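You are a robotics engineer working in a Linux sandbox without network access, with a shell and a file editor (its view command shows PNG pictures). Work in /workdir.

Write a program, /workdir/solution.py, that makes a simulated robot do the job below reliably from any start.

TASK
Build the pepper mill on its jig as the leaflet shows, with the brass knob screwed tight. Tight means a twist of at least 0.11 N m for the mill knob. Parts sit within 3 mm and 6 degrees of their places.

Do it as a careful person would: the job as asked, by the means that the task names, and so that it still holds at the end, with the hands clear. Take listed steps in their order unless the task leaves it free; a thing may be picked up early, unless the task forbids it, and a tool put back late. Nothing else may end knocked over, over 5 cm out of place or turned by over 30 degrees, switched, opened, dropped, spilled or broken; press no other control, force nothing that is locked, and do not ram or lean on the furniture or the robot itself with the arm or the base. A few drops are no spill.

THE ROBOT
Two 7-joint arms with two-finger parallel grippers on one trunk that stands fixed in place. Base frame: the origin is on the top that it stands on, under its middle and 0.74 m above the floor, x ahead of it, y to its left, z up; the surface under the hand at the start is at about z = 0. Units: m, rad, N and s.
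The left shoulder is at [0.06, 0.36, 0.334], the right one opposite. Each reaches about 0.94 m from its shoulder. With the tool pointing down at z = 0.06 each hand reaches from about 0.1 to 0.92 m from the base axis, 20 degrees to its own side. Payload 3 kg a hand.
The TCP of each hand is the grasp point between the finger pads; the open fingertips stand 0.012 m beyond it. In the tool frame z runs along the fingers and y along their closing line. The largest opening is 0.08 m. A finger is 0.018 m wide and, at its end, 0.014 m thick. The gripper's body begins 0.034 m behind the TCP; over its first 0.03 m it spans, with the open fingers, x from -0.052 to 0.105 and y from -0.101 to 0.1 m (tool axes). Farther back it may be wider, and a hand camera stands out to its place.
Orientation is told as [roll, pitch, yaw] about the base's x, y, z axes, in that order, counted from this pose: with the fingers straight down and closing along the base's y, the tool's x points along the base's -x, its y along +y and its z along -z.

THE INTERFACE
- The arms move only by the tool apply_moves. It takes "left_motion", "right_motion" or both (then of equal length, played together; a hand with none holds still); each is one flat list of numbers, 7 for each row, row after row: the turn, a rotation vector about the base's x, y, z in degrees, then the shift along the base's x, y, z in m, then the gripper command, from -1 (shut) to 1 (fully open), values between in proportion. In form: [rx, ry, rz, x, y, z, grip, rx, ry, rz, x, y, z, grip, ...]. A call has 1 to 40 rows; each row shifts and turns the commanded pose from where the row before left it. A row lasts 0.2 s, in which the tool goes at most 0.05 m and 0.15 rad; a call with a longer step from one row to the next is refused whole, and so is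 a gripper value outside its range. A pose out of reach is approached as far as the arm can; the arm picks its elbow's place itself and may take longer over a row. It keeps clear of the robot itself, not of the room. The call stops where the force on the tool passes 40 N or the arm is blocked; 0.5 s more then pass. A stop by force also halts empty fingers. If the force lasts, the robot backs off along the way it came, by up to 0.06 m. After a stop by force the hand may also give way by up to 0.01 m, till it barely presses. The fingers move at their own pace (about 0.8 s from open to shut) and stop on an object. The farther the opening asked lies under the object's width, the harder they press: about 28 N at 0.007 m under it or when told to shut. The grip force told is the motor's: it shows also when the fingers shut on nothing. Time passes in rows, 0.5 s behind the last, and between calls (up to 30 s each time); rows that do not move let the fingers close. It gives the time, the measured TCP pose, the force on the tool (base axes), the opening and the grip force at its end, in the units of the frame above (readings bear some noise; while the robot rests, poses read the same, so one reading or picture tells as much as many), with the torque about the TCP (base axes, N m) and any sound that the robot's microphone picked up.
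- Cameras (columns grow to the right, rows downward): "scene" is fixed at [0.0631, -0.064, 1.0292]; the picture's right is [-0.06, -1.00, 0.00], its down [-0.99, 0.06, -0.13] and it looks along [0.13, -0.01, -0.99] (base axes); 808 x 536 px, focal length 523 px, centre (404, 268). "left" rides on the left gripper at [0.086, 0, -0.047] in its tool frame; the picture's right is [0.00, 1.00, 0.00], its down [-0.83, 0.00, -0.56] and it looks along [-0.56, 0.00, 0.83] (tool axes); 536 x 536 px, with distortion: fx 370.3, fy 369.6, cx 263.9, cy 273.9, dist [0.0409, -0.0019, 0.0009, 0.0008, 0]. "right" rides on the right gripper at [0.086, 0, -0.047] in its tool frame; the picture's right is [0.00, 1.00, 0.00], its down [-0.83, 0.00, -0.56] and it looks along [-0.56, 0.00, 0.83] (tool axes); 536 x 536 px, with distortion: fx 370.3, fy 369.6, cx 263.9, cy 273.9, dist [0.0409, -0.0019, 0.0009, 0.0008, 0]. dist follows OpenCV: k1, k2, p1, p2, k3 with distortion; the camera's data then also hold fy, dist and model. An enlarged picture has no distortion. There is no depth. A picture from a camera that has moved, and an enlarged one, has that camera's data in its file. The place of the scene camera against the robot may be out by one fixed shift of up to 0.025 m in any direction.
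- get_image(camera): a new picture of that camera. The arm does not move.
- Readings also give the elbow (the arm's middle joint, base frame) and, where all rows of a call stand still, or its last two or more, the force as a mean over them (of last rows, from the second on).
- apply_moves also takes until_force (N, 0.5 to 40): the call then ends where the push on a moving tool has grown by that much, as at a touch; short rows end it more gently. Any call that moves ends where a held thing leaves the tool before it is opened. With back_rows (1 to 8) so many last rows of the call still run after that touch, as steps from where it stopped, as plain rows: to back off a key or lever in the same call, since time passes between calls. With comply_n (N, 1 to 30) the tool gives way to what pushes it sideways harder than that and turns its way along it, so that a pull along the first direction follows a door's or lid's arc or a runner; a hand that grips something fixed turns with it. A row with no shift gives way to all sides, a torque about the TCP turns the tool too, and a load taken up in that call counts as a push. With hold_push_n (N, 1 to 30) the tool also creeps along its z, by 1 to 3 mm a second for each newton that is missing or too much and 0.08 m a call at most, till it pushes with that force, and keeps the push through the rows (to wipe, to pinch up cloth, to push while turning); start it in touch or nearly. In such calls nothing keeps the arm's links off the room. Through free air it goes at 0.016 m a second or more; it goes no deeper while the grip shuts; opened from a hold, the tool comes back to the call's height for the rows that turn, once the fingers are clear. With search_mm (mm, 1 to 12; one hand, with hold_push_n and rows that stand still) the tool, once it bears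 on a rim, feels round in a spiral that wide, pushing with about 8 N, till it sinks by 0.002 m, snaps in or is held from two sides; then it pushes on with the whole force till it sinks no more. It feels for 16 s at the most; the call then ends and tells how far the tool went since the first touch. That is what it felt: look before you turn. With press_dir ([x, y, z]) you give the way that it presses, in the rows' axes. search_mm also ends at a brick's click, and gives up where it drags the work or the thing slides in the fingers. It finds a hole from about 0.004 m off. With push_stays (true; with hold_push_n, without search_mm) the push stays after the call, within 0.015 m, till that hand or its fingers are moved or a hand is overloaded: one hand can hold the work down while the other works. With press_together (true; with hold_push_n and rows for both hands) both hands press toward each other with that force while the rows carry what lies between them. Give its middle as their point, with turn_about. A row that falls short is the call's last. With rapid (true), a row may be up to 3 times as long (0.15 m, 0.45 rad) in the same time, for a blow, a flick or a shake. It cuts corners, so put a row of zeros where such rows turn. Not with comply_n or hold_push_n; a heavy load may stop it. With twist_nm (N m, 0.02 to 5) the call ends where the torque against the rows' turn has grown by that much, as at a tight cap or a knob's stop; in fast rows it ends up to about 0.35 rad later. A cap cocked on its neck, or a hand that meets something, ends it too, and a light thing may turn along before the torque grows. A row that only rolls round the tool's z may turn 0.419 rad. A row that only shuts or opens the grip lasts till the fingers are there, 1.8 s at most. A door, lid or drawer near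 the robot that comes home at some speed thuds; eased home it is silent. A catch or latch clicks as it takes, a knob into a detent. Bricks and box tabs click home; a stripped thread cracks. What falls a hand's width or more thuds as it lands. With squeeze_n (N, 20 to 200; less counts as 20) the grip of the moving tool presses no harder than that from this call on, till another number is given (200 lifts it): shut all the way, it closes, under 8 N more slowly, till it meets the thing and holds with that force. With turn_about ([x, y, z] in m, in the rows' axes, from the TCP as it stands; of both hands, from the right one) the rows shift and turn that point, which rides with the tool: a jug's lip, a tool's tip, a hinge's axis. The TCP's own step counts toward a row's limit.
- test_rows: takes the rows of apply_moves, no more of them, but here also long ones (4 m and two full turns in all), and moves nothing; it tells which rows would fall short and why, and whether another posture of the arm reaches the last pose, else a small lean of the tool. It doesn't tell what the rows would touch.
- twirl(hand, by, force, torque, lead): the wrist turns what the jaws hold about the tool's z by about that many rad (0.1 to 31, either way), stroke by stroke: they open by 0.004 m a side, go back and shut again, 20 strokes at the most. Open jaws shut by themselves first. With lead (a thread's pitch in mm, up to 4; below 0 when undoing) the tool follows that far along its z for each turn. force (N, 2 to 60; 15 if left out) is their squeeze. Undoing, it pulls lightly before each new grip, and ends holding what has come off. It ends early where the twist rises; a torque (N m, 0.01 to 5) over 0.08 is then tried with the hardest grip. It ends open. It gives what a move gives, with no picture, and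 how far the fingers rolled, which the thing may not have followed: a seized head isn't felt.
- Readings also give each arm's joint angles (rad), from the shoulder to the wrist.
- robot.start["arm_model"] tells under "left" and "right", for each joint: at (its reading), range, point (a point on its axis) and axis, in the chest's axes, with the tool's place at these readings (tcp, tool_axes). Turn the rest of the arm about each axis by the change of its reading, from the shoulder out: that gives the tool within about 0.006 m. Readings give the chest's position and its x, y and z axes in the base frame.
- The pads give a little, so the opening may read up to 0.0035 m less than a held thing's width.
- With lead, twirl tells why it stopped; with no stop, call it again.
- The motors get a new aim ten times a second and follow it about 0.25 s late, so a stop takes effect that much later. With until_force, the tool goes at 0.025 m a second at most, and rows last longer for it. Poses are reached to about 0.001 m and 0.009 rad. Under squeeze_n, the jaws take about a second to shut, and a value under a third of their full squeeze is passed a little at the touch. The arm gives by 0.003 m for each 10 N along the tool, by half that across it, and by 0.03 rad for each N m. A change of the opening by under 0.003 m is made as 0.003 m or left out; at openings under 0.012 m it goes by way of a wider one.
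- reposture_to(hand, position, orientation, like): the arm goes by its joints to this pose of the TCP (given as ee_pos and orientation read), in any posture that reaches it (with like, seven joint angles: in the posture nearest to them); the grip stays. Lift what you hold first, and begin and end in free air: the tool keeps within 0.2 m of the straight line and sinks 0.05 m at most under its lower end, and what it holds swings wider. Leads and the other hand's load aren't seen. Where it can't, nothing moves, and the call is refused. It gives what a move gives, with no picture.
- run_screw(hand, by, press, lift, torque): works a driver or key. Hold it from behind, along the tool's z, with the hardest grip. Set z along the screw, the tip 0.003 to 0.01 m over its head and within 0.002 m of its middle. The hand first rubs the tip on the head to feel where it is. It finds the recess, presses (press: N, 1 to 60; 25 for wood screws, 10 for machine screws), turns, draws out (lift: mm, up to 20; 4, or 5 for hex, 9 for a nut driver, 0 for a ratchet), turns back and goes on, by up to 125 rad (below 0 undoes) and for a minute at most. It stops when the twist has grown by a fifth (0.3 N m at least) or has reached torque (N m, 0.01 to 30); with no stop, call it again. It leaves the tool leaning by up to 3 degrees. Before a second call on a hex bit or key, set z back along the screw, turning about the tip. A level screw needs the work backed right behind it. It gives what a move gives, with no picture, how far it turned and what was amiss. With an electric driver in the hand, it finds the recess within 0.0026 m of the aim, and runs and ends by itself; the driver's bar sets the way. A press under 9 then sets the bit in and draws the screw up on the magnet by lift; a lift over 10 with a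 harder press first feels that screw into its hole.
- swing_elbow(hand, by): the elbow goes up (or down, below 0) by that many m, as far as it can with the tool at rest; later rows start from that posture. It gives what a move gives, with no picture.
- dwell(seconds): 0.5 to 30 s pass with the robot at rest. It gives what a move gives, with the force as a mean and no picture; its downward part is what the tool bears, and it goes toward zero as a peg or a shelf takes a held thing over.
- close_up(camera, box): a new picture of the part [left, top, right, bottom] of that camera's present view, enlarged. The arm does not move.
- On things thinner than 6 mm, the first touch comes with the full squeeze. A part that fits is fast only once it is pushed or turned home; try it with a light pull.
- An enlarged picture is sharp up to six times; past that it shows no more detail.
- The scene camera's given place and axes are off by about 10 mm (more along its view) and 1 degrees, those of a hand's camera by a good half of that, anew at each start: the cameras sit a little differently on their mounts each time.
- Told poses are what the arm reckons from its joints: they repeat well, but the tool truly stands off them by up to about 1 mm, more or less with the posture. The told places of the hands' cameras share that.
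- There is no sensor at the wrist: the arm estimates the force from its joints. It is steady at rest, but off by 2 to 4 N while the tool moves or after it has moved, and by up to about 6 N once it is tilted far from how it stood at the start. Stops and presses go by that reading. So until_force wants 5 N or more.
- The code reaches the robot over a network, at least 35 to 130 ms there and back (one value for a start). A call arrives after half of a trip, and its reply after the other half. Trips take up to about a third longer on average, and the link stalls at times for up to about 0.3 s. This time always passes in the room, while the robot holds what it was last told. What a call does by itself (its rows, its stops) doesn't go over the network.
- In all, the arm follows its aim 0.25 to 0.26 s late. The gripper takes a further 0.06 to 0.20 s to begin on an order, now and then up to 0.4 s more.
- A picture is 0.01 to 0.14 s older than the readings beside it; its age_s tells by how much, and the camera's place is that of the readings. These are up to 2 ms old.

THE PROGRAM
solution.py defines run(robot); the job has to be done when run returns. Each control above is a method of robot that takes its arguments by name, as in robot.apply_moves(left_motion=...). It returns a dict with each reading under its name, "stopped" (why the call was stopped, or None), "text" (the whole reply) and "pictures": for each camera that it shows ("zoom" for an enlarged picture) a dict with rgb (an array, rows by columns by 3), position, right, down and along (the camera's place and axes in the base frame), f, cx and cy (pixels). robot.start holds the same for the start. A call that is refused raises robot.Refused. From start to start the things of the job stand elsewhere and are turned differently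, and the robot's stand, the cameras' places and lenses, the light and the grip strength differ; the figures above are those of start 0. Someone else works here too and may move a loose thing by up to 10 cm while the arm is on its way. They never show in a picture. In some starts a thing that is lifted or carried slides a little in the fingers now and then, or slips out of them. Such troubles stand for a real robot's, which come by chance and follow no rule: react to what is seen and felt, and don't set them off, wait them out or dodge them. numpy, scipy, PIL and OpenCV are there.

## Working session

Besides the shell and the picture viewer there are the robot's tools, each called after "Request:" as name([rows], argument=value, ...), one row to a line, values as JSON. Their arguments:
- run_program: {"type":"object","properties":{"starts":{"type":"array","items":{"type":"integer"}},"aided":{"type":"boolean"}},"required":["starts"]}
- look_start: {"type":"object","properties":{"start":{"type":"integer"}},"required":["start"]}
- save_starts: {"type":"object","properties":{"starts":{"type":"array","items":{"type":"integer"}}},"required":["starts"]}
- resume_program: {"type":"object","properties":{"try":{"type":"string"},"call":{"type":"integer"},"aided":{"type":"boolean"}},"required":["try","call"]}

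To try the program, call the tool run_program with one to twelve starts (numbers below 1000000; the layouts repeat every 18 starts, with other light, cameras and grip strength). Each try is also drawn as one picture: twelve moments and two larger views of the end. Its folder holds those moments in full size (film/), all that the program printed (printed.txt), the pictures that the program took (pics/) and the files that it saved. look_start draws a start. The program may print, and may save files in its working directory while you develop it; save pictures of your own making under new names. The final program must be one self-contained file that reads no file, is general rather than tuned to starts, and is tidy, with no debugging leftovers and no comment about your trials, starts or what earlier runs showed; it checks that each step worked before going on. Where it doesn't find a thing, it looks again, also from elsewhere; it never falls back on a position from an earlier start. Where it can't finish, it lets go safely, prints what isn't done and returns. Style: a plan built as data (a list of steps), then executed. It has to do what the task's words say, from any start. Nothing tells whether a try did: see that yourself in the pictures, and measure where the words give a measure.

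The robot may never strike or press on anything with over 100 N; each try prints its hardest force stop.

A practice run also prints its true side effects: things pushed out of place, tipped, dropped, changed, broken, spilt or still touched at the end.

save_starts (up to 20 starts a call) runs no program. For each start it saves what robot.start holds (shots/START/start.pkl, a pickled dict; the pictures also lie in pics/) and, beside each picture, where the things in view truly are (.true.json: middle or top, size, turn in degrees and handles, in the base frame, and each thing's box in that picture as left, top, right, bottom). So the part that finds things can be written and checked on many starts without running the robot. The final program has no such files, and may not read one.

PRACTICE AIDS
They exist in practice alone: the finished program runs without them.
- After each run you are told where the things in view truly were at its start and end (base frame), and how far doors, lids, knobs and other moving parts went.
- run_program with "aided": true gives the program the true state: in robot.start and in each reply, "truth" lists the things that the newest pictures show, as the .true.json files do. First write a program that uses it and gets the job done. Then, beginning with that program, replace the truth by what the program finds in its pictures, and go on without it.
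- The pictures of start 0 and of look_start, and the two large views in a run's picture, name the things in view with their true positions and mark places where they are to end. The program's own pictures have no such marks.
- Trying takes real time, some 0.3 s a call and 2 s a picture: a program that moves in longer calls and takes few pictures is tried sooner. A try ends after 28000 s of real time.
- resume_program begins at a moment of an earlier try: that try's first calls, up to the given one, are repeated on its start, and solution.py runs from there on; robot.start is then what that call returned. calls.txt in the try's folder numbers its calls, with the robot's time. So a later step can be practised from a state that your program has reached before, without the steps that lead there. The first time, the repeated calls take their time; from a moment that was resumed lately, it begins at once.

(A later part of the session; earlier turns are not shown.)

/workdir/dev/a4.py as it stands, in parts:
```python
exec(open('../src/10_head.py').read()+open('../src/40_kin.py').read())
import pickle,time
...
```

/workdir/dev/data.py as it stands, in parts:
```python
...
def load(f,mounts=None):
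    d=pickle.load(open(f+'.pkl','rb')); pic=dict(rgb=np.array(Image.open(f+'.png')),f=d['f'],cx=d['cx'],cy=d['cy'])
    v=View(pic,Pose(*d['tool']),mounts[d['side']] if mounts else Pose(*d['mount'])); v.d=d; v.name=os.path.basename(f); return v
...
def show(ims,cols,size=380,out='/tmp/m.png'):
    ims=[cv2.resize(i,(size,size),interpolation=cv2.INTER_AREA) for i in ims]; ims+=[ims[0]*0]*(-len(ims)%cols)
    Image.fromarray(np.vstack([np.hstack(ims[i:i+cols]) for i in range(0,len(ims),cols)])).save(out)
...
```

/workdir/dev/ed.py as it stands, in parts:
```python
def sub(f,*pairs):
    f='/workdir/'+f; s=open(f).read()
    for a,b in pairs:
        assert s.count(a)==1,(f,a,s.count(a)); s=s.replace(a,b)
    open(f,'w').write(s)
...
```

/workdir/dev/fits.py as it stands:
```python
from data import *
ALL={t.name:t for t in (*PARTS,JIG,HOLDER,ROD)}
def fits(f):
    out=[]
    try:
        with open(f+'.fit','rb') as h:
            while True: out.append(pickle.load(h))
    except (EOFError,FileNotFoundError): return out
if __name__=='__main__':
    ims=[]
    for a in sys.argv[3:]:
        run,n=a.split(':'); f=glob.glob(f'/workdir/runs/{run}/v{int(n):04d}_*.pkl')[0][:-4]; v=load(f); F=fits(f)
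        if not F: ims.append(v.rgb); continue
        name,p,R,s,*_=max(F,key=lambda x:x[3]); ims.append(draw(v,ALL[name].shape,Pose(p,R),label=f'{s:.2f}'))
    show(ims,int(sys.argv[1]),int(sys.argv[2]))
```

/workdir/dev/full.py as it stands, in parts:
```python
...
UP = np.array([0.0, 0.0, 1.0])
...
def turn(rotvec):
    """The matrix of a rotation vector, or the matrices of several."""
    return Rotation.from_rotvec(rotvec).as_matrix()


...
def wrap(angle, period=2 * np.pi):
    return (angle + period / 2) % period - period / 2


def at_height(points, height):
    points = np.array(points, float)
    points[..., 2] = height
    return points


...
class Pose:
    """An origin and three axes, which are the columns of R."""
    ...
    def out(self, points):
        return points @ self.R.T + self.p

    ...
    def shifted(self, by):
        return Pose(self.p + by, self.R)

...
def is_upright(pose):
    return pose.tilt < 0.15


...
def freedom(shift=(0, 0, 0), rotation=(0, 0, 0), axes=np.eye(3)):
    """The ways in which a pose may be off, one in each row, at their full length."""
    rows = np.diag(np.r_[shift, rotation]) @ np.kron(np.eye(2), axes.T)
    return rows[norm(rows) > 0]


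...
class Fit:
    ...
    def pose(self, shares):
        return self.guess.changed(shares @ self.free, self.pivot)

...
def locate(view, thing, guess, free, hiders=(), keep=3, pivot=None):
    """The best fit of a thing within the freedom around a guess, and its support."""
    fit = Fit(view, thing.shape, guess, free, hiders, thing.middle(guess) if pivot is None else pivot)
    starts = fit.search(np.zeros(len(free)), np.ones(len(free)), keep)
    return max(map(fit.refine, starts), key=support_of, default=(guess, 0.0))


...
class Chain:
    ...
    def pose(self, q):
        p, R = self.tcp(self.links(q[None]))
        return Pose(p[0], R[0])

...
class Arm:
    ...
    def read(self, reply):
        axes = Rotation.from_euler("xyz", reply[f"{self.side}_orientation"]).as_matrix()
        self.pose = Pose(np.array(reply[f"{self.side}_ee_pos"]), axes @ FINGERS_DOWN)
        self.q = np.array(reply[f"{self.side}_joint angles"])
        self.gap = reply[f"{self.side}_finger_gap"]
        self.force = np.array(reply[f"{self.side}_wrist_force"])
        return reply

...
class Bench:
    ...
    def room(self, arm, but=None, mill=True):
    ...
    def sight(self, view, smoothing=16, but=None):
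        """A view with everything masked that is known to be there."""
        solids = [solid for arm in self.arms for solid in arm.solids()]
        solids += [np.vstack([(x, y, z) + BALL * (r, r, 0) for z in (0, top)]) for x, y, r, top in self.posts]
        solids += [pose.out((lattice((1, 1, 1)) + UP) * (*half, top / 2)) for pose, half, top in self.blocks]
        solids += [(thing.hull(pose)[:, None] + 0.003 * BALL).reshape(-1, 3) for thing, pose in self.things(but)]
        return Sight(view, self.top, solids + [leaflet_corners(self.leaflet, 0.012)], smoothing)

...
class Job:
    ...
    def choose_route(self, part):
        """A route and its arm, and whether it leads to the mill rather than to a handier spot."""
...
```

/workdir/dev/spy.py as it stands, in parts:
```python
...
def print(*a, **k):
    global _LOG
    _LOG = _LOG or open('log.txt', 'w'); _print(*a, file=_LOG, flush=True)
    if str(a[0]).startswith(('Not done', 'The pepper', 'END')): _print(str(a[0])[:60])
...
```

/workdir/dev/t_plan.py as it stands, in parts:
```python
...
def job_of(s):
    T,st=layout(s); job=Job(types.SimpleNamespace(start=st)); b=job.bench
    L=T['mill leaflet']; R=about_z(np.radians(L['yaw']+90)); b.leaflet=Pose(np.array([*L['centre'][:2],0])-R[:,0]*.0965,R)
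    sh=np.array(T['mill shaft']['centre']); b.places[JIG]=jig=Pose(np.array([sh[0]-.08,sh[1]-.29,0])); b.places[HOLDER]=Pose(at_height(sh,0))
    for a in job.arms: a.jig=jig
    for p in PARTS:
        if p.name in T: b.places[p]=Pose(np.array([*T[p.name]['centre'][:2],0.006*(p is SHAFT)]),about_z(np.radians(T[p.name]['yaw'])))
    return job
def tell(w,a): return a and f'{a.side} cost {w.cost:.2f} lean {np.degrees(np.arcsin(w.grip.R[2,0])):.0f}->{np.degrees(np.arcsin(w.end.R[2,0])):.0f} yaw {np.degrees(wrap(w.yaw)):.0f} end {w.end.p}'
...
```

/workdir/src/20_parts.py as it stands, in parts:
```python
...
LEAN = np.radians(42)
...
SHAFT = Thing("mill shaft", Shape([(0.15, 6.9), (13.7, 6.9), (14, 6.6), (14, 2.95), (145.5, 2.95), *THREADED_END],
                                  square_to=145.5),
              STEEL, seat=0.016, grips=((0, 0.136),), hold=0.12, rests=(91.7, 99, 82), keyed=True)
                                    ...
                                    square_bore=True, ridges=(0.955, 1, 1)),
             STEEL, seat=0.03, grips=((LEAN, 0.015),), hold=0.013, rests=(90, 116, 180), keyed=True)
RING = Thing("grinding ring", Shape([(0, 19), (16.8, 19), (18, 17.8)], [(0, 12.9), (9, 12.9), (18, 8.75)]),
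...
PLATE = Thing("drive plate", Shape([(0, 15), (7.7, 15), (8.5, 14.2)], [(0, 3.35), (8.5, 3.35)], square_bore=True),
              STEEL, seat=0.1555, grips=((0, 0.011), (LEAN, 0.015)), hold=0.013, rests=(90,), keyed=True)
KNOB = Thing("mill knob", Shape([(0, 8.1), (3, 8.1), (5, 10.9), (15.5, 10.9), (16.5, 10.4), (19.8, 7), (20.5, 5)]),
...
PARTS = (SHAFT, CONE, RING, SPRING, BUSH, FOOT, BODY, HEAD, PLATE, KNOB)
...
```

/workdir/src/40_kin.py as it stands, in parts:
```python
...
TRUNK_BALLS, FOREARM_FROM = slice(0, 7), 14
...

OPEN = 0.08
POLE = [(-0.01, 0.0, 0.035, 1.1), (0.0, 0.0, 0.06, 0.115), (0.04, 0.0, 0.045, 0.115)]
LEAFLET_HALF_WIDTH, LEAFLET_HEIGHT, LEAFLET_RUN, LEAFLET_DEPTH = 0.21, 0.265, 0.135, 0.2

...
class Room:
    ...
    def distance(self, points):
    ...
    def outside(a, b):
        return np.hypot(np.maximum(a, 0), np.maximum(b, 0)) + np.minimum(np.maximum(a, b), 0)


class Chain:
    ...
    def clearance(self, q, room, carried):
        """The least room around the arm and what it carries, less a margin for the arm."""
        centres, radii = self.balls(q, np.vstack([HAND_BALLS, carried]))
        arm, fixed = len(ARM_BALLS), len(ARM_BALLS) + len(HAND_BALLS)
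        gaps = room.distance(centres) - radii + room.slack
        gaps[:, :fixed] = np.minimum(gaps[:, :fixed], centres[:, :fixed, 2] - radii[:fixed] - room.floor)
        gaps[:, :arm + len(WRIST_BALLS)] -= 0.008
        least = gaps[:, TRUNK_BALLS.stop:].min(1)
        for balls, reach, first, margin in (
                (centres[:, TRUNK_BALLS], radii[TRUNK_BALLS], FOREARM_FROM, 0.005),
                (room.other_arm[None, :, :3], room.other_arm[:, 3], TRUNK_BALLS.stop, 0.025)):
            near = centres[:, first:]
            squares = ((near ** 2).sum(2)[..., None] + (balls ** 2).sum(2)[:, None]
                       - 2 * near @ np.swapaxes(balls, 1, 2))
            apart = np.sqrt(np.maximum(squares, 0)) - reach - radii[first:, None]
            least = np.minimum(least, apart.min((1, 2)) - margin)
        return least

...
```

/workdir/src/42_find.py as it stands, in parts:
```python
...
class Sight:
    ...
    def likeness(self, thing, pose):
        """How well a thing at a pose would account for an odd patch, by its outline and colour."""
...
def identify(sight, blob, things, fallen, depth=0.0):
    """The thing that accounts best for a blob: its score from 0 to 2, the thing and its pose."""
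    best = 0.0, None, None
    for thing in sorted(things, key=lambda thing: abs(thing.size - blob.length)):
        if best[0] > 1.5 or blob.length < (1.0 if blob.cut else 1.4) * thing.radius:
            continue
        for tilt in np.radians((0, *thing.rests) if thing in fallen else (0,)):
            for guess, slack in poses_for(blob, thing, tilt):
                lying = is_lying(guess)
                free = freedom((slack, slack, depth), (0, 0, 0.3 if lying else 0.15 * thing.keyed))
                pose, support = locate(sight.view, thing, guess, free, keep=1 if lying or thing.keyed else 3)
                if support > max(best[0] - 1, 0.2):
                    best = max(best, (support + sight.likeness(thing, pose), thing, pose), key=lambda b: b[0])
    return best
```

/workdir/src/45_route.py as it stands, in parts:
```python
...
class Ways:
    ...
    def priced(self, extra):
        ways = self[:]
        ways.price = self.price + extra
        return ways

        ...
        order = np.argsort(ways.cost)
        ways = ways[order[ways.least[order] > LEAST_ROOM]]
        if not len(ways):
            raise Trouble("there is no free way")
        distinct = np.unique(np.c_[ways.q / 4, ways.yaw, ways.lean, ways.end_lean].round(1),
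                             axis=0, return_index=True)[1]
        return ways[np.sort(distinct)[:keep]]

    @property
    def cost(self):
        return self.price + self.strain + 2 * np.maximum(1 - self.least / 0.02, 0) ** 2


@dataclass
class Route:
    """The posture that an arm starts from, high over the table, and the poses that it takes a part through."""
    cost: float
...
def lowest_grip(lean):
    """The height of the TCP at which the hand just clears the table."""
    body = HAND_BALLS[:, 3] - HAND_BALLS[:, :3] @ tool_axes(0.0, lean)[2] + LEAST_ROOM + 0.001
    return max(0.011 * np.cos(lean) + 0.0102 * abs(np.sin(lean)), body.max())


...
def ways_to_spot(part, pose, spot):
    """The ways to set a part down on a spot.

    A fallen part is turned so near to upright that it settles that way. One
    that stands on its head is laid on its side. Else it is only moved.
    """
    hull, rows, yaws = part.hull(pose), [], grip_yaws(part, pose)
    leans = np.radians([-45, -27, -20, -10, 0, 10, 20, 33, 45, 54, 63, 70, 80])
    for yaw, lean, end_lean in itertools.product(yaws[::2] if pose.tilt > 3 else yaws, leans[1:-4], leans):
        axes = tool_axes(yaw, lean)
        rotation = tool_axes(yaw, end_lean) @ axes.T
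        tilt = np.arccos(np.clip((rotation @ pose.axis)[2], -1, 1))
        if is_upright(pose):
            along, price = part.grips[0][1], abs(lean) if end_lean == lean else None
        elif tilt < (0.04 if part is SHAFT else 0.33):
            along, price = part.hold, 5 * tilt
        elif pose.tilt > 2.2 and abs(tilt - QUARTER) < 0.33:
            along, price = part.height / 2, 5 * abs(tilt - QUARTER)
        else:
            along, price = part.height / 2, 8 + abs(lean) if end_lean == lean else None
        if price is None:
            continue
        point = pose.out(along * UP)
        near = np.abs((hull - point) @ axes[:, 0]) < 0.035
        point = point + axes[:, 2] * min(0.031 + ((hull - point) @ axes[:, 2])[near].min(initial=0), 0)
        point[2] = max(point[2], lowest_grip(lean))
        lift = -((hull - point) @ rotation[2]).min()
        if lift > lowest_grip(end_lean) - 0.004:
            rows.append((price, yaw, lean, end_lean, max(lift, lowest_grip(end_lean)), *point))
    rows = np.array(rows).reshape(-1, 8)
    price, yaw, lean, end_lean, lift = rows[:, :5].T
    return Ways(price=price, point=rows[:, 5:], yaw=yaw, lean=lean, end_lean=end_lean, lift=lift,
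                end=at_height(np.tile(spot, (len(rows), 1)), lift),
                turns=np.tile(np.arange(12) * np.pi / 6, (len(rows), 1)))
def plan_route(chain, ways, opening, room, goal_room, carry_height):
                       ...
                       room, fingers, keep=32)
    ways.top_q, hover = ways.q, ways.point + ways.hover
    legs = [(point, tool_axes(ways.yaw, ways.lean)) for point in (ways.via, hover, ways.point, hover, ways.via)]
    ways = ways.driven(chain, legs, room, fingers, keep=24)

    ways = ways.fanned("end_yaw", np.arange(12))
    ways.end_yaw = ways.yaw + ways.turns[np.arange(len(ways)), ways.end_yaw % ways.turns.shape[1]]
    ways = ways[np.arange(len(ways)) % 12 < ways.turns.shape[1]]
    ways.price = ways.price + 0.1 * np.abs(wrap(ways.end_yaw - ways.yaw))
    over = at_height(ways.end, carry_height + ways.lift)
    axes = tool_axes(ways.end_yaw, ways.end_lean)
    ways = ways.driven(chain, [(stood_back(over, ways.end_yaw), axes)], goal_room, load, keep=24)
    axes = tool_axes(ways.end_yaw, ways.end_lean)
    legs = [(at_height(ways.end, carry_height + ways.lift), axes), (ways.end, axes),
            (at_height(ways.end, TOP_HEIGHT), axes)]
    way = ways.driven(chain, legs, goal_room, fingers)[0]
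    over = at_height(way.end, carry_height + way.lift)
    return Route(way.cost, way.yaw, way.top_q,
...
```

View /tmp/m.png

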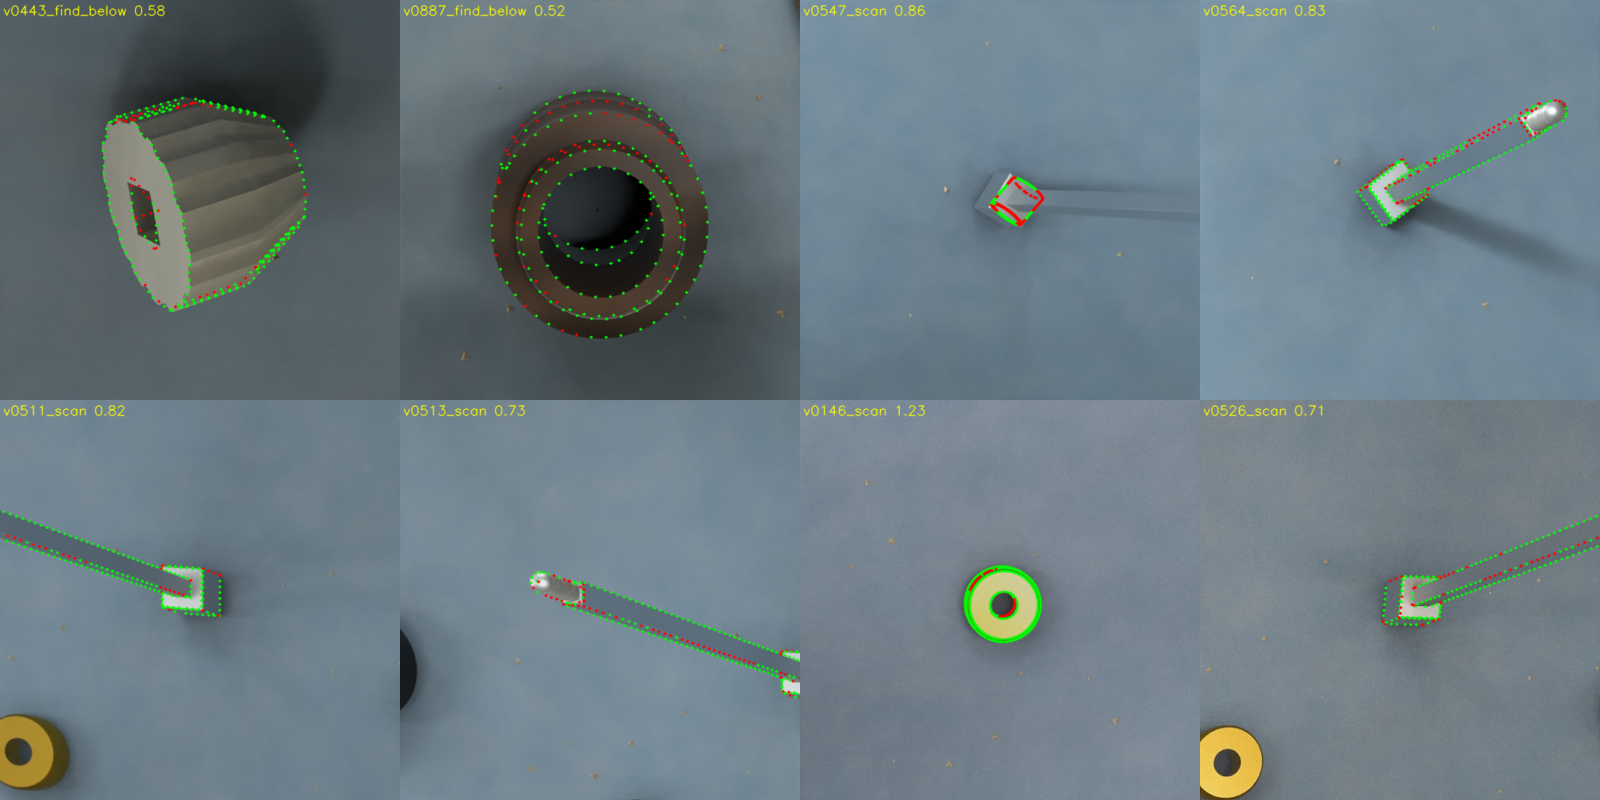

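```bash
cd /workdir; grep -h "STOP" runs/01[4589]*/log.txt | python3 -c "
import sys,re
L=[]
for l in sys.stdin:
    m=re.findall(r'\[([-\d., ]+)\]',l)
    if len(m)>=3:
        p=eval(m[-1]); f=eval(m[-2])
        if p[2]<.0135: print(l[:50].strip(),f,p)
" | head -40; cat runs/018_start42/printed.txt | tail -3; cat dev/t_touch.py | head -30
```

```text
[360] STOP stopped in row 18 (right hand): touc (0.2, -1.8, 1.1) (0.3154, 0.0687, 0.0123)
[347] STOP stopped in row 18 (left hand): touch (0.0, 0.4, 1.0) (0.4206, 0.4403, 0.0124)
[433] STOP stopped in row 18 (left hand): touch (-2.2, 0.0, 1.1) (0.5019, 0.3609, 0.0133)
[359] STOP stopped in row 18 (right hand): touc (-2.5, -0.5, 1.7) (0.1617, 0.1591, 0.012)
[398] STOP stopped in row 18 (left hand): touch (-1.8, -1.7, 0.8) (0.5481, 0.2271, 0.0126)
[317] STOP stopped in row 10 (left hand): touch (2.4, 2.6, 1.1) (0.4198, 0.44, 0.0125)
[233] STOP stopped in row 10 (left hand): touch (1.1, 2.0, -0.9) (0.1836, -0.0328, 0.0126)
[307] STOP stopped in row 18 (left hand): touch (-2.3, 1.9, 1.7) (0.1945, -0.0854, 0.0122)
[314] STOP stopped in row 10 (left hand): touch (-2.1, -0.3, 3.1) (0.5006, 0.4798, 0.0124)
[80] STOP stopped in row 18 (right hand): touch (-0.4, 0.3, 3.5) (0.3219, 0.1784, 0.0122)
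[445] STOP stopped in row 18 (right hand): the (-1.0, -0.2, 1.2) (0.5191, -0.501, 0.0124)
[495] STOP stopped in row 10 (right hand): touc (-2.0, 1.0, 1.8) (0.5198, -0.4997, 0.0124)
[542] STOP stopped in row 18 (right hand): touc (-1.0, -0.9, 2.5) (0.5189, -0.4999, 0.0123)
[340] STOP stopped in row 18 (right hand): touc (1.6, 1.0, 0.0) (0.4527, 0.1591, 0.0129)
The pepper mill is built, and its knob is tight.
END t=2350 calls 918
from t_find import *
ALL={t.name:t for t in (*PARTS,JIG,HOLDER)}
class A: pass
def bench_of(d):
    arms=[]
    for s in CH:
        a=A(); a.chain=CH[s]; a.side=s; a.outward=1 if s=='left' else -1
        a.posture_at=lambda *x,a=a: Arm.posture_at(a,*x); a.rest=a.posture_at([0.33,0.55*a.outward,0.55],0.5*a.outward,0.0); a.resting_balls=lambda a=a: Arm.resting_balls(a); arms.append(a)
    arms[0].other,arms[1].other=arms[1],arms[0]
    b=Bench(arms); b.places={ALL[k]:Pose(*p) for k,p in d['places'].items()}; b.built=[ALL[k] for k in d['built']]; b.leaflet=Pose(*d['leaflet'])
    return b,arms
if __name__=='__main__':
  for f,part,z in(('runs/011_start2/v0247_check_surroundings',HEAD,.0274),('runs/011_start0/v0112_check_surroundings',RING,.0173)):
    v=load('/workdir/'+f); d=v.d; b,arms=bench_of(d); a=arms[d['side']=='right']; room=b.room(a,part)
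    print(f,{k:t['centre'] for k,t in first_truth(f.split('/')[1]).items() if 'leaf' in k}, b.leaflet.p)
    q=np.array(d['q'])[None]
    for zz in (z+.02,z,z-.006):
        q,least,_=a.chain.follow(q,[(at_height(v.tool.p,zz)[None],v.tool.R[None])],room,finger_balls(grip_opening(part)))
        c,r=a.chain.balls(q,np.vstack([HAND_BALLS,finger_balls(grip_opening(part))])); g=room.distance(c[0])-r; g[:7]=1
        print(zz,least,[(i,round(g[i],4),c[0][i].round(3)) for i in np.argsort(g)[:3]],len(ARM_BALLS),len(HAND_BALLS))
    print(q.round(3), d['q'])
    c,r=a.chain.balls(q,HAND_BALLS); g=room.distance(c[0])-r
    for i in list(range(10,25)): print(i,c[0][i].round(3),r[i],g[i].round(3), b.leaflet.into(c[0][i]).round(3))
```

```bash
cd /workdir/dev; python3 - <<'E'
from data import *
ims=[np.array(Image.open(f'/workdir/runs/018_start40/v{n}_look_over_table.png')) for n in('0132','0133')]
show(ims,2,780)
E
sed -n 75,92p ../runs/018_start40/log.txt | cut -c1-120; grep -n "spring" ../runs/018_start40/log.txt | awk '$NF!="" && /spring 1\./' | head
```

```text
  v0148_scan blob [ 0.65  -0.387] 10 -> None 1s
  v0149_scan blob [ 0.713 -0.425] 10 -> None 1s
  v0154_scan blob [0.588 0.434] 10 -> None 2s
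  v0155_scan blob [0.617 0.488] 10 -> None 2s
  v0156_scan blob [0.693 0.346] 9 -> None 2s
  v0157_scan blob [0.398 0.257] 77c -> spring 0.67  3s
  v0158_scan blob [0.455 0.179] 37c -> spring 0.37  2s
  v0159_scan blob [0.079 0.442] 16c -> None 2s
  v0163_scan blob [ 0.51  -0.289] 30c -> spring 0.64  2s
  v0168_scan blob [ 0.64  -0.578] 10 -> spring 0.28  2s
  v0169_scan blob [ 0.713 -0.424] 12 -> None 2s
  v0170_scan blob [ 0.65  -0.385] 10 -> None 2s
  v0171_scan blob [ 0.602 -0.55 ] 9 -> None 2s
  v0172_scan blob [ 0.08 -0.44] 17c -> spring 0.11  2s
  v0176_scan blob [ 0.496 -0.291] 47c -> spring 0.39  3s
  v0177_scan blob [ 0.081 -0.279] 19c -> None 2s
RESULT spring not seen [0.407, -0.117, 0.007] 0
== topple mill knob t=289 call 177
25:  v0064_scan blob [ 0.407 -0.121] 20 -> spring 1.40 err [-0.8  0.8 -0.5] tilt 0/0 0s
48:  v0101_scan blob [ 0.407 -0.121] 20 -> spring 1.42  0s
```

View /tmp/m.png

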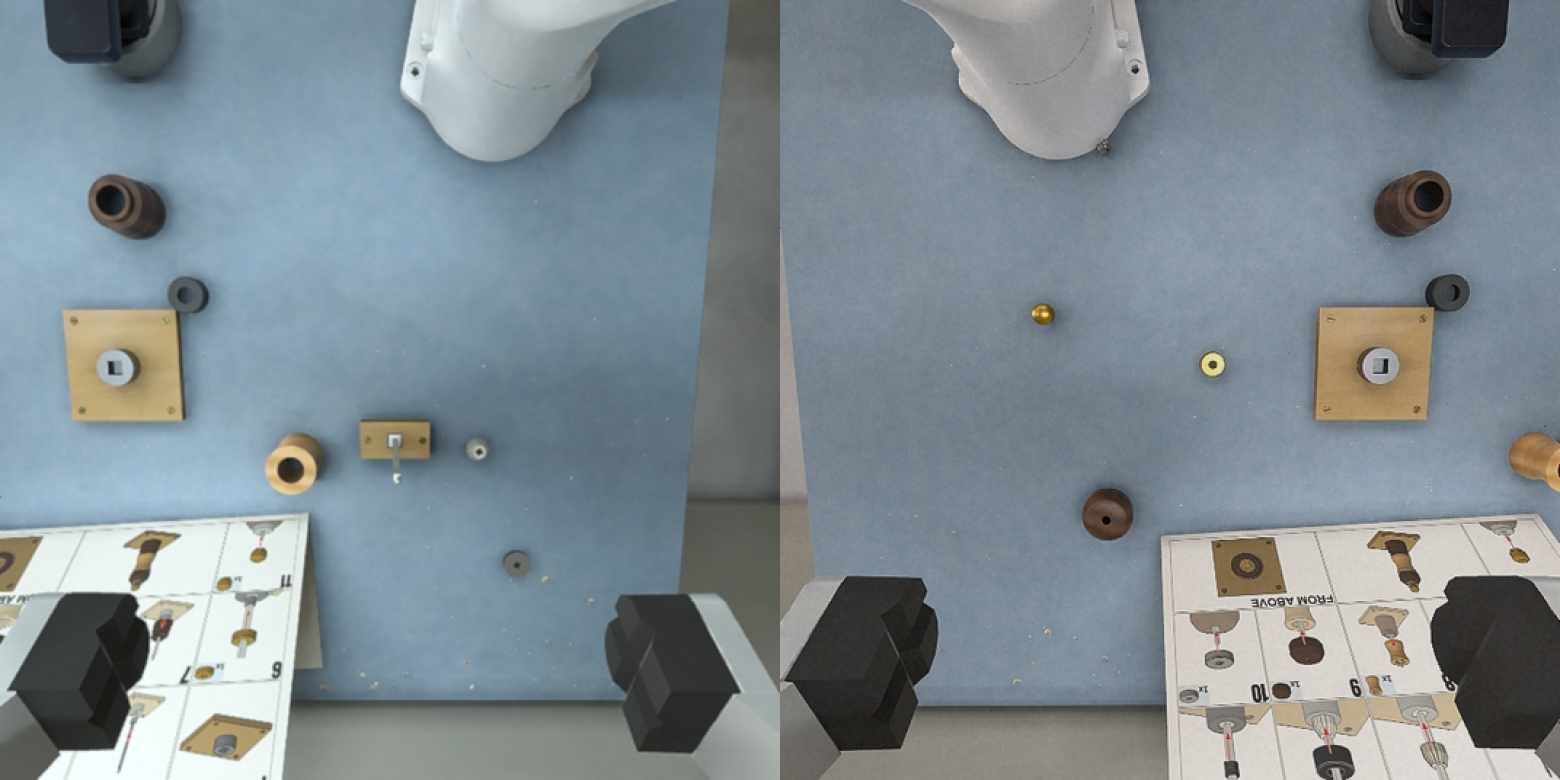

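```bash
cd /workdir; grep -n "drive plate" runs/018_start42/log.txt | cut -c1-140 | head -30; grep -hn "guide bush.*/1[78][0-9]" runs/018*/log.txt | head -5; grep -n "find_below \(drive plate\|guide bush\)" runs/018_start4[013]/log.txt | cut -c1-150
```

```text
22:  v0061_scan blob [0.322 0.177] 33 -> drive plate 1.46 err [ 0.4 -1.   0.3] tilt 0/0 dyaw 1 2s
31:== topple drive plate t=100 call 69
33:  v0078_find_below drive plate sup 0.72 d [-0.8  1.4  0. ] err [-0.4  0.4  0.3] tilt 0/0 dyaw -0
34:  v0078_find_below drive plate sup 0.68 d [-0.8  1.4  0. ] err [-0.4  0.4  0.3] tilt 0/0 dyaw 7
35:  v0078_find_below drive plate sup 0.63 d [-0.8  1.4  0. ] err [-0.4  0.4  0.3] tilt 0/0 dyaw 22
36:  v0078_find_below drive plate sup 0.62 d [-0.8  1.4  0. ] err [-0.4  0.4  0.3] tilt 0/0 dyaw 37
37:  v0078_find_below drive plate sup 0.64 d [-0.8  1.4  0. ] err [-0.4  0.4  0.3] tilt 0/0 dyaw -21
38:  v0078_find_below drive plate sup 0.70 d [-0.8  1.4  0. ] err [-0.4  0.4  0.3] tilt 0/0 dyaw -6
42:Trying to topple drive plate: the drive plate slipped out of the fingers.
46:  v0100_scan blob [0.415 0.186] 34 -> drive plate 1.37  3s
56:  v0116_find_below drive plate sup 0.46 d [-1.3  2.2  0. ] 
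57:Trying to topple drive plate: no drop.
58:RESULT failed topple drive plate
59:== stand up drive plate t=233 call 129
61:   [134] TRUTH drive plate [0.414, 0.188, 0.004] tilt 180 yaw 17.0
64:  v0138_scan blob [0.415 0.186] 34 -> drive plate 1.38 err [ 1.  -1.   0.3] tilt 0/180 dyaw -2 3s
69:  v0143_scan blob [0.13  0.183] 33c -> drive plate 0.26 err [-277.9   -9.3   11. ] tilt 90/180 dyaw -24 3s
70:  v0144_scan blob [0.373 0.303] 24c -> drive plate 0.37 err [-48.9 113.   11. ] tilt 90/180 dyaw -12 4s
75:RESULT drive plate upright after 0 true tilt 180
84:  v0175_scan blob [0.416 0.186] 34 -> drive plate 1.38 err [ 0.7 -0.8  0.3] tilt 0/180 dyaw -1 6s
102:  v0218_scan blob [0.416 0.186] 33 -> drive plate 1.38 err [ 0.8 -1.1  0.3] tilt 0/180 dyaw -1 6s
123:  v0258_scan blob [0.416 0.187] 34 -> drive plate 1.39 err [ 1.  -1.3  0.3] tilt 0/180 dyaw -2 7s
142:  v0302_scan blob [0.416 0.186] 34 -> drive plate 1.38 err [ 1.1 -1.2  0.3] tilt 0/180 dyaw -2 8s
160:  v0344_scan blob [0.416 0.187] 34 -> drive plate 1.37 err [ 1.1 -1.3  0.3] tilt 0/180 dyaw -2 6s
182:  v0385_scan blob [0.416 0.186] 34 -> drive plate 1.38 err [ 0.8 -1.2  0.3] tilt 0/180 dyaw -1 12s
203:  v0426_scan blob [0.416 0.187] 34 -> drive plate 1.37 err [ 1.3 -1.2  0.3] tilt 0/180 dyaw -1 10s
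221:  v0464_scan blob [0.416 0.187] 34 -> drive plate 1.37 err [ 1.1 -1.2  0.3] tilt 0/180 dyaw -1 12s
244:  v0510_scan blob [0.416 0.187] 34 -> drive plate 1.37 err [ 1.2 -1.2  0.3] tilt 0/180 dyaw -1 10s
269:  v0562_scan blob [0.415 0.186] 33 -> drive plate 1.38 err [ 1.  -1.1  0.3] tilt 0/180 dyaw -1 9s
285:  v0597_scan blob [0.415 0.186] 33 -> drive plate 1.38 err [ 1.1 -1.5  0.3] tilt 0/180 dyaw -2 11s
runs/018_start40/log.txt:34:  v0077_find_below drive plate sup 0.78 d [ 0.1 -0.3  0. ] err [0.7 0.3 0.3] tilt 0/0 dyaw -0
runs/018_start40/log.txt:35:  v0077_find_below drive plate sup 0.71 d [ 0.1 -0.3  0. ] err [0.6 0.3 0.3] tilt 0/0 dyaw 9
runs/018_start40/log.txt:36:  v0077_find_below drive plate sup 0.68 d [ 0.1 -0.3  0. ] err [0.6 0.3 0.3] tilt 0/0 dyaw 25
runs/018_start40/log.txt:37:  v0077_find_below drive plate sup 0.67 d [ 0.1 -0.3  0. ] err [0.6 0.3 0.3] tilt 0/0 dyaw 43
runs/018_start40/log.txt:38:  v0077_find_below drive plate sup 0.68 d [ 0.1 -0.3  0. ] err [0.6 0.3 0.3] tilt 0/0 dyaw -21
runs/018_start40/log.txt:39:  v0077_find_below drive plate sup 0.76 d [ 0.1 -0.3  0. ] err [0.7 0.3 0.3] tilt 0/0 dyaw -4
runs/018_start40/log.txt:199:  v0395_find_below guide bush sup 0.85 d [-0.3 -0.1  0. ] 
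runs/018_start41/log.txt:47:  v0095_find_below drive plate sup 0.67 d [-0.8  1.3  0. ] err [-0.3  0.4  0.3] tilt 0/0 dyaw -2
runs/018_start41/log.txt:48:  v0095_find_below drive plate sup 0.64 d [-0.8  1.3  0. ] err [-0.3  0.4  0.3] tilt 0/0 dyaw 5
runs/018_start41/log.txt:49:  v0095_find_below drive plate sup 0.59 d [-0.8  1.3  0. ] err [-0.3  0.4  0.3] tilt 0/0 dyaw 20
runs/018_start41/log.txt:50:  v0095_find_below drive plate sup 0.57 d [-0.8  1.3  0. ] err [-0.3  0.4  0.3] tilt 0/0 dyaw 41
runs/018_start41/log.txt:51:  v0095_find_below drive plate sup 0.58 d [-0.8  1.3  0. ] err [-0.3  0.4  0.3] tilt 0/0 dyaw -29
runs/018_start41/log.txt:52:  v0095_find_below drive plate sup 0.62 d [-0.8  1.3  0. ] err [-0.3  0.4  0.3] tilt 0/0 dyaw -8
runs/018_start41/log.txt:302:  v0619_find_below guide bush sup 0.78 d [-0.3  0.   0. ] err [-0.2  0.7 -0.3] tilt 0/0
runs/018_start43/log.txt:174:  v0370_find_below guide bush sup 0.79 d [-0.4  0.1  0. ] err [ 1.2 -0.4 -0.3] tilt 0/0
runs/018_start43/log.txt:192:  v0408_find_below guide bush sup 0.73 d [-1.7  0.9  0. ] err [ 0.2  0.4 -0.3] tilt 0/0
runs/018_start43/log.txt:290:  v0574_find_below drive plate sup 0.68 d [-1.5  0.2  0. ] err [-0.1  0.4  0.3] tilt 0/0 dyaw 1
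runs/018_start43/log.txt:291:  v0574_find_below drive plate sup 0.64 d [-1.5  0.2  0. ] err [-0.1  0.4  0.3] tilt 0/0 dyaw 6
runs/018_start43/log.txt:292:  v0574_find_below drive plate sup 0.58 d [-1.5  0.2  0. ] err [-0.1  0.4  0.3] tilt 0/0 dyaw 21
runs/018_start43/log.txt:293:  v0574_find_below drive plate sup 0.57 d [-1.5  0.2  0. ] err [-0.1  0.4  0.3] tilt 0/0 dyaw -44
runs/018_start43/log.txt:294:  v0574_find_below drive plate sup 0.58 d [-1.5  0.2  0. ] err [-0.1  0.4  0.3] tilt 0/0 dyaw -22
runs/018_start43/log.txt:295:  v0574_find_below drive plate sup 0.62 d [-1.5  0.2  0. ] err [-0.1  0.4  0.3] tilt 0/0 dyaw -7
```

```bash
cd /workdir/dev; python3 - <<'E'
from data import *
g=lambda r,n: np.array(Image.open(glob.glob(f'/workdir/runs/{r}/v{n:04d}_*.png')[0]))
show([g('018_start42',78),g('018_start42',116),g('018_start42',61),g('018_start42',138),g('018_start40',395),g('018_start43',370),g('018_start41',619),g('018_start41',95)],4,400)
E
```

```text
(no output)
```

View /tmp/m.png

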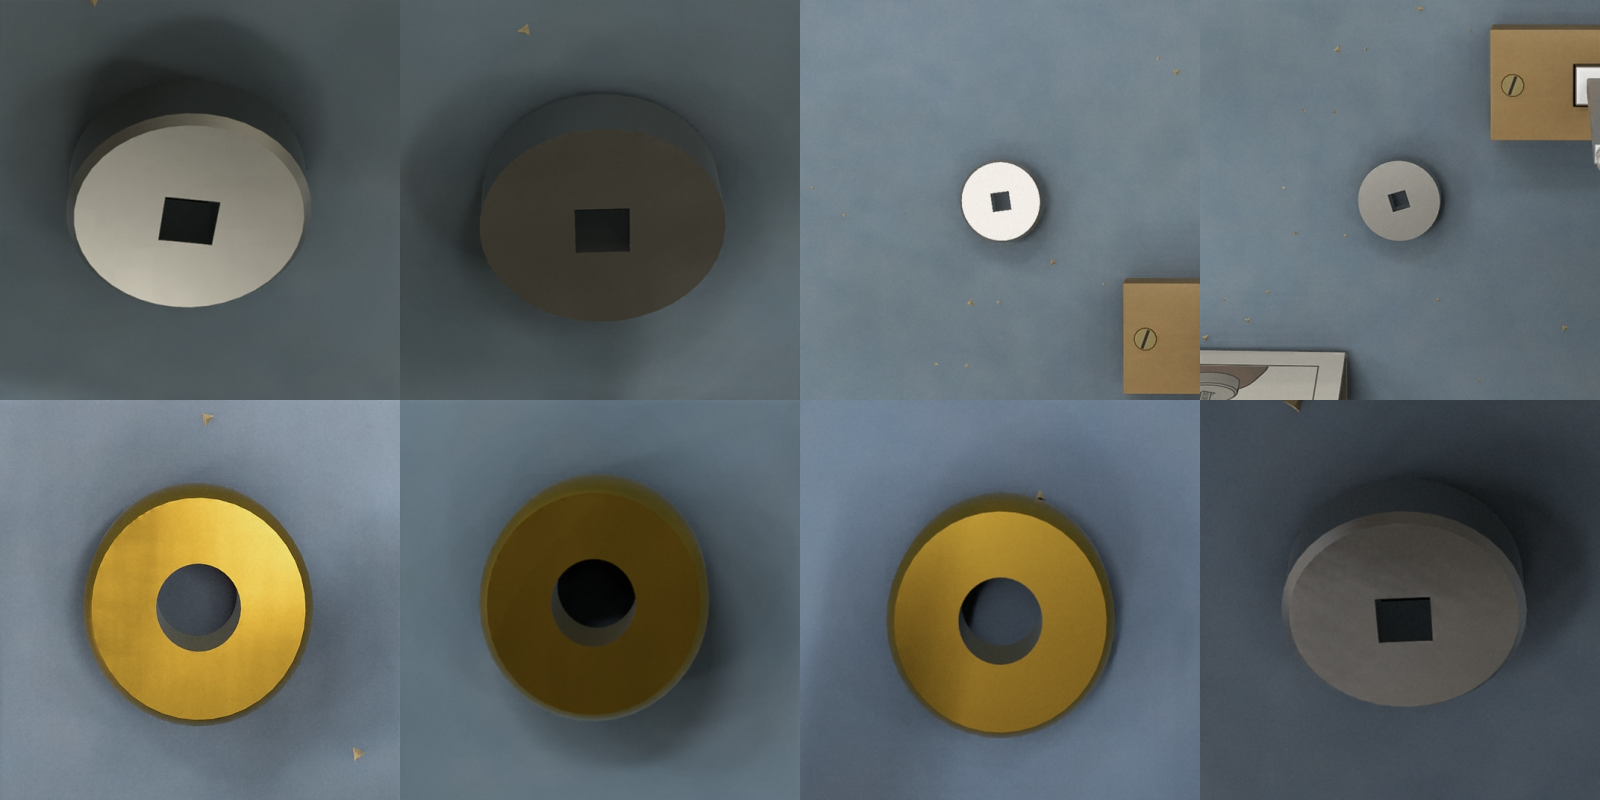

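```bash
cd /workdir/dev; export OMP_NUM_THREADS=1; cat > t_flip.py <<'E'
from fits import *
import dataclasses
for f in sorted(glob.glob('/workdir/runs/01[4589]*/v*_find_below.fit')):
    f=f[:-4]; F=fits(f); name,p,R,s,*_=max(F,key=lambda x:x[3])
    if name not in('drive plate','guide bush'): continue
    part=dataclasses.replace(ALL[name],rests=(90,180)); v=load(f); pose=Pose(p,R)
    free=freedom((.007,.007,0),(0,0,.15*part.keyed))
    rev=Pose(at_height(pose.p,part.height),pose.R@turn([np.pi,0,0]))
    print(f[14:32],name,f'{s:.2f} rev {locate(v,part,rev,free)[1]:.2f}')
E
python3 t_flip.py
```

```text
014_start22/v0160_ guide bush 0.84 rev 0.65
014_start22/v0260_ drive plate 0.67 rev 0.60
014_start24/v0219_ guide bush 0.74 rev 0.61
014_start25/v0161_ guide bush 0.73 rev 0.61
014_start26/v0174_ guide bush 0.74 rev 0.57
014_start26/v0270_ drive plate 0.69 rev 0.71
014_start27/v0157_ guide bush 0.83 rev 0.62
014_start27/v0258_ guide bush 0.83 rev 0.65
014_start27/v0357_ drive plate 0.76 rev 0.68
014_start30/v0211_ guide bush 0.77 rev 0.58
014_start30/v0310_ drive plate 0.55 rev 0.54
014_start31/v0189_ guide bush 0.75 rev 0.60
014_start33/v0156_ guide bush 0.77 rev 0.67
014_start33/v0256_ drive plate 0.76 rev 0.63
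015_start20/v0191_ guide bush 0.72 rev 0.59
015_start20/v0312_ drive plate 0.62 rev 0.52
015_start20/v0345_ drive plate 0.58 rev 0.52
015_start24/v0233_ guide bush 0.73 rev 0.62
015_start24/v0370_ drive plate 0.70 rev 0.59
015_start30/v0238_ guide bush 0.76 rev 0.58
015_start30/v0356_ drive plate 0.55 rev 0.53
015_start31/v0232_ guide bush 0.76 rev 0.59
015_start31/v0350_ drive plate 0.69 rev 0.60
015_start31/v0375_ drive plate 0.76 rev 0.73
015_start34/v0251_ guide bush 0.81 rev 0.61
015_start34/v0396_ drive plate 0.74 rev 0.66
015_start34/v0422_ drive plate 0.77 rev 0.75
018_start40/v0077_ drive plate 0.78 rev 0.76
018_start40/v0395_ guide bush 0.85 rev 0.69
018_start41/v0095_ drive plate 0.67 rev 0.62
018_start41/v0619_ guide bush 0.78 rev 0.61
018_start42/v0078_ drive plate 0.72 rev 0.61
018_start42/v0116_ drive plate 0.46 rev 0.78
018_start42/v0577_ guide bush 0.77 rev 0.64
018_start43/v0370_ guide bush 0.79 rev 0.67
018_start43/v0408_ guide bush 0.73 rev 0.61
018_start43/v0574_ drive plate 0.68 rev 0.55
019_start50/v0215_ guide bush 0.77 rev 0.60
019_start50/v0383_ drive plate 0.74 rev 0.72
019_start50/v0407_ drive plate 0.78 rev 0.82
019_start51/v0215_ guide bush 0.80 rev 0.64
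019_start51/v0337_ drive plate 0.69 rev 0.66
019_start52/v0236_ guide bush 0.85 rev 0.67
019_start52/v0368_ drive plate 0.59 rev 0.49
```

```bash
cd /workdir/dev; export OMP_NUM_THREADS=1; cat t_lie.py; python3 - <<'E'
from ed import *
# guard
sub('src/40_kin.py',
('''OPEN = 0.08
''','''OPEN = 0.08
ARM_GUARD, HAND_GUARD = 0.018, 0.031  # how far the robot keeps its links and its hands from itself
'''),
('''        least = gaps[:, TRUNK_BALLS.stop:].min(1)
        for balls, reach, first, margin in (
                (centres[:, TRUNK_BALLS], radii[TRUNK_BALLS], FOREARM_FROM, 0.005),
                (room.other_arm[None, :, :3], room.other_arm[:, 3], TRUNK_BALLS.stop, 0.025)):
''','''        least = gaps[:, TRUNK_BALLS.stop:].min(1)
        guarded = radii + np.where(np.arange(len(radii)) < arm, ARM_GUARD, HAND_GUARD) - room.slack
        for balls, reach, first in ((centres[:, TRUNK_BALLS], radii[TRUNK_BALLS], FOREARM_FROM),
                                    (room.other_arm[None, :, :3], room.other_arm[:, 3], TRUNK_BALLS.stop)):
'''),
('''            apart = np.sqrt(np.maximum(squares, 0)) - reach - radii[first:, None]
            least = np.minimum(least, apart.min((1, 2)) - margin)
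''','''            apart = np.sqrt(np.maximum(squares, 0)) - reach - guarded[first:, None]
            least = np.minimum(least, apart.min((1, 2)))
'''))
s=open('/workdir/src/20_parts.py').read()
s=s.replace('(LEAN, 0.015)','(LEAN, 0.016)').replace('((0, 0.011), ','((0, 0.0133), ')
s=s.replace('BRASS, seat=0.062, grips=((LEAN, 0.016),), hold=0.013, rests=(90,))','BRASS, seat=0.062, grips=((LEAN, 0.016),), hold=0.013, rests=(90, 180))')
s=s.replace('hold=0.013, rests=(90,), keyed=True)','hold=0.013, rests=(90, 180), keyed=True)')
open('/workdir/src/20_parts.py','w').write(s)
sub('src/20_parts.py',
('''    @property
    def size(self):
''','''    @property
    def safe_tilt(self):
        """A tilt from which it surely settles upright."""
        return 0.7 * np.arctan2(self.shape.outside[0, 1], self.height / 2)

    @property
    def size(self):
'''))
sub('src/45_route.py',
('0.011 * np.cos(lean) + 0.0102 * abs(np.sin(lean))','0.0133 * np.cos(lean) + 0.009 * abs(np.sin(lean))'),
('leans[1:-4], leans)','leans[1:-3], leans)'),
('tilt < (0.04 if part is SHAFT else 0.33)','tilt < part.safe_tilt'),
('''        point = pose.out(along * UP)
''','''        point = pose.out(along * UP)
        if is_upright(pose) and lean > 0.9:
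            point = point - 0.006 * at_height(axes[:, 2], 0)
'''),
('''    ways.price = ways.price + 0.1 * np.abs(wrap(ways.end_yaw - ways.yaw))
''','''    twist = np.abs(wrap(ways.end_yaw - ways.yaw))
    ways = ways.priced(0.1 * twist)[twist < 2.8]
'''))
sub('src/42_find.py',
('''                    best = max(best, (support + sight.likeness(thing, pose), thing, pose), key=lambda b: b[0])
''','''                    likeness = max(sight.likeness(thing, pose), support * (thing is SHAFT))
                    best = max(best, (support + likeness, thing, pose), key=lambda found: found[0])
'''))
E
./build.sh; cat > t_all.py <<'E'
from t_plan import *
rng=np.random.default_rng(int(sys.argv[2]))
for s in map(int,sys.argv[2:]):
    job=job_of(s); b=job.bench; o=[]; t0=time.time()
    for p in PARTS:
        if p in b.places:
            pose=b.places[p]
            if float(sys.argv[1]) and p is not SHAFT:
                for _ in range(20):
                    a=rng.uniform(0,7); new=pose.shifted(float(sys.argv[1])*np.array([np.cos(a),np.sin(a),0]))
                    if b.room(job.arms[0],p).distance(new.p+.005*UP)>p.radius+.015 and abs(new.p[1])<.57: pose=b.places[p]=new; break
            for k in range(3):
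                try: w,a,m=job.choose_route(p)
                except Trouble: o.append(f'\n   FAIL {p.name} {pose.p}'); break
                if w.cost>2 or k: o.append(f'\n   {p.name} {b.places[p].p[:2]} {m} {tell(w,a)}')
                if m: break
                b.places[p]=Pose(at_height(w.end.p,0))
            del b.places[p]
        b.built.append(p)
    print(s,f'{time.time()-t0:.0f}s',*o,flush=True)
E
(python3 t_all.py 0 0 1 2 3 4 5 6 7 8 > /tmp/a.txt & python3 t_all.py 0 9 10 11 12 13 14 15 16 17 > /tmp/b.txt; wait); cat /tmp/a.txt /tmp/b.txt
```

```text
from t_why import *
rng=np.random.default_rng(int(sys.argv[1]))
for s in map(int,sys.argv[1:]):
    job=job_of(s); b=job.bench; out=[]
    for p in PARTS:
        if p in b.places:
            old=b.places[p]
            for _ in range(50):
                new=p.resting(np.radians(p.rests[0] if p is not HEAD else 90),rng.uniform(0,7)).shifted(at_height(old.p+rng.normal(0,.05 if p is SHAFT else .025,3),0))
                if b.room(job.arms[0],p).distance(p.hull(new)).min()>.002: break
            b.places[p]=new; t0=time.time()
            ch=[(arm,ways_to_spot(p,new,x)) for arm in job.arms for x in b.free_spots(arm,p)]
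            w,a=job.best_route(p,ch,False)
            if not a: w,a=job.best_route(p,ch,False,.006)
            out.append(p.name.split()[-1]+(f' {w.cost:.1f} {np.degrees(w.lean):.0f}>{np.degrees(w.end_lean):.0f}' if a else ' NONE')+f' {time.time()-t0:.0f}s')
            del b.places[p]
        b.built.append(p)
    print(s,' | '.join(out),flush=True)
0 26s 
   grinding ring [ 0.42 -0.46] True right cost 0.00 lean 42->42 yaw -45 end [ 0.34  -0.08   0.086] 
   drive plate [0.095 0.186] True right cost 2.06 lean 42->42 yaw -30 end [ 0.34  -0.08   0.171]
1 24s 
   grinding cone [ 0.48 -0.34] True right cost 0.00 lean 42->42 yaw 105 end [0.34  0.02  0.086]
2 24s 
   drive plate [0.42 0.44] True left cost 0.49 lean 0->0 yaw 150 end [ 0.34  -0.13   0.169]
3 19s
4 30s 
   mill knob [ 0.4  -0.32] True left cost 0.76 lean 0->0 yaw -75 end [ 0.34  -0.03   0.178]
5 19s
6 44s 
   grinding cone [ 0.42 -0.44] True right cost 0.00 lean 42->42 yaw 30 end [ 0.29  -0.03   0.086] 
   grinding ring [ 0.059 -0.19 ] False left cost 2.34 lean 45->45 yaw 45 end [0.5   0.36  0.016] 
   grinding ring [0.5  0.36] True left cost 0.00 lean 42->42 yaw -105 end [ 0.29  -0.03   0.086] 
   mill knob [0.5  0.36] True left cost 0.37 lean 0->0 yaw 135 end [ 0.29  -0.03   0.178]
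7 16s
8 17s
9 17s
10 21s 
   mill knob [ 0.155 -0.465] False right cost 2.40 lean 54->54 yaw -45 end [ 0.4   -0.5    0.016] 
   mill knob [ 0.4 -0.5] True right cost 0.44 lean 0->0 yaw -45 end [ 0.34  -0.18   0.178]
11 19s
12 30s 
   spring [0.4 0.5] True left cost 0.00 lean 42->42 yaw -15 end [0.29  0.07  0.086] 
   mill knob [ 0.07  -0.145] False left cost 2.08 lean 45->45 yaw 0 end [0.4   0.5   0.016] 
   mill knob [0.4 0.5] True left cost 0.46 lean 0->0 yaw -15 end [0.29  0.07  0.178]
13 25s 
   grinding cone [ 0.42 -0.44] True right cost 0.00 lean 42->42 yaw -45 end [0.34  0.12  0.086]
14 26s 
   mill head [ 0.183 -0.328] False right cost 2.12 lean 54->54 yaw 15 end [ 0.36  -0.14   0.021] 
   mill head [ 0.36 -0.14] True right cost 0.00 lean 42->42 yaw -45 end [0.34  0.07  0.138] 
   mill knob [ 0.123 -0.114] True left cost 2.11 lean 0->0 yaw 75 end [0.34  0.07  0.178]
15 20s
16 23s 
   spring [0.42 0.44] True left cost 0.14 lean 42->42 yaw 45 end [ 0.34  -0.08   0.086] 
   drive plate [0.547 0.226] True left cost 2.45 lean 0->0 yaw -90 end [ 0.34  -0.08   0.169]
17 34s 
   grinding cone [0.101 0.247] False left cost 2.76 lean 54->54 yaw -60 end [0.42  0.44  0.016] 
   grinding cone [0.42 0.44] True left cost 0.00 lean 42->42 yaw -30 end [ 0.29  -0.03   0.086] 
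   guide bush [0.5  0.36] True left cost 0.00 lean 42->42 yaw -105 end [ 0.29  -0.03   0.086]
```

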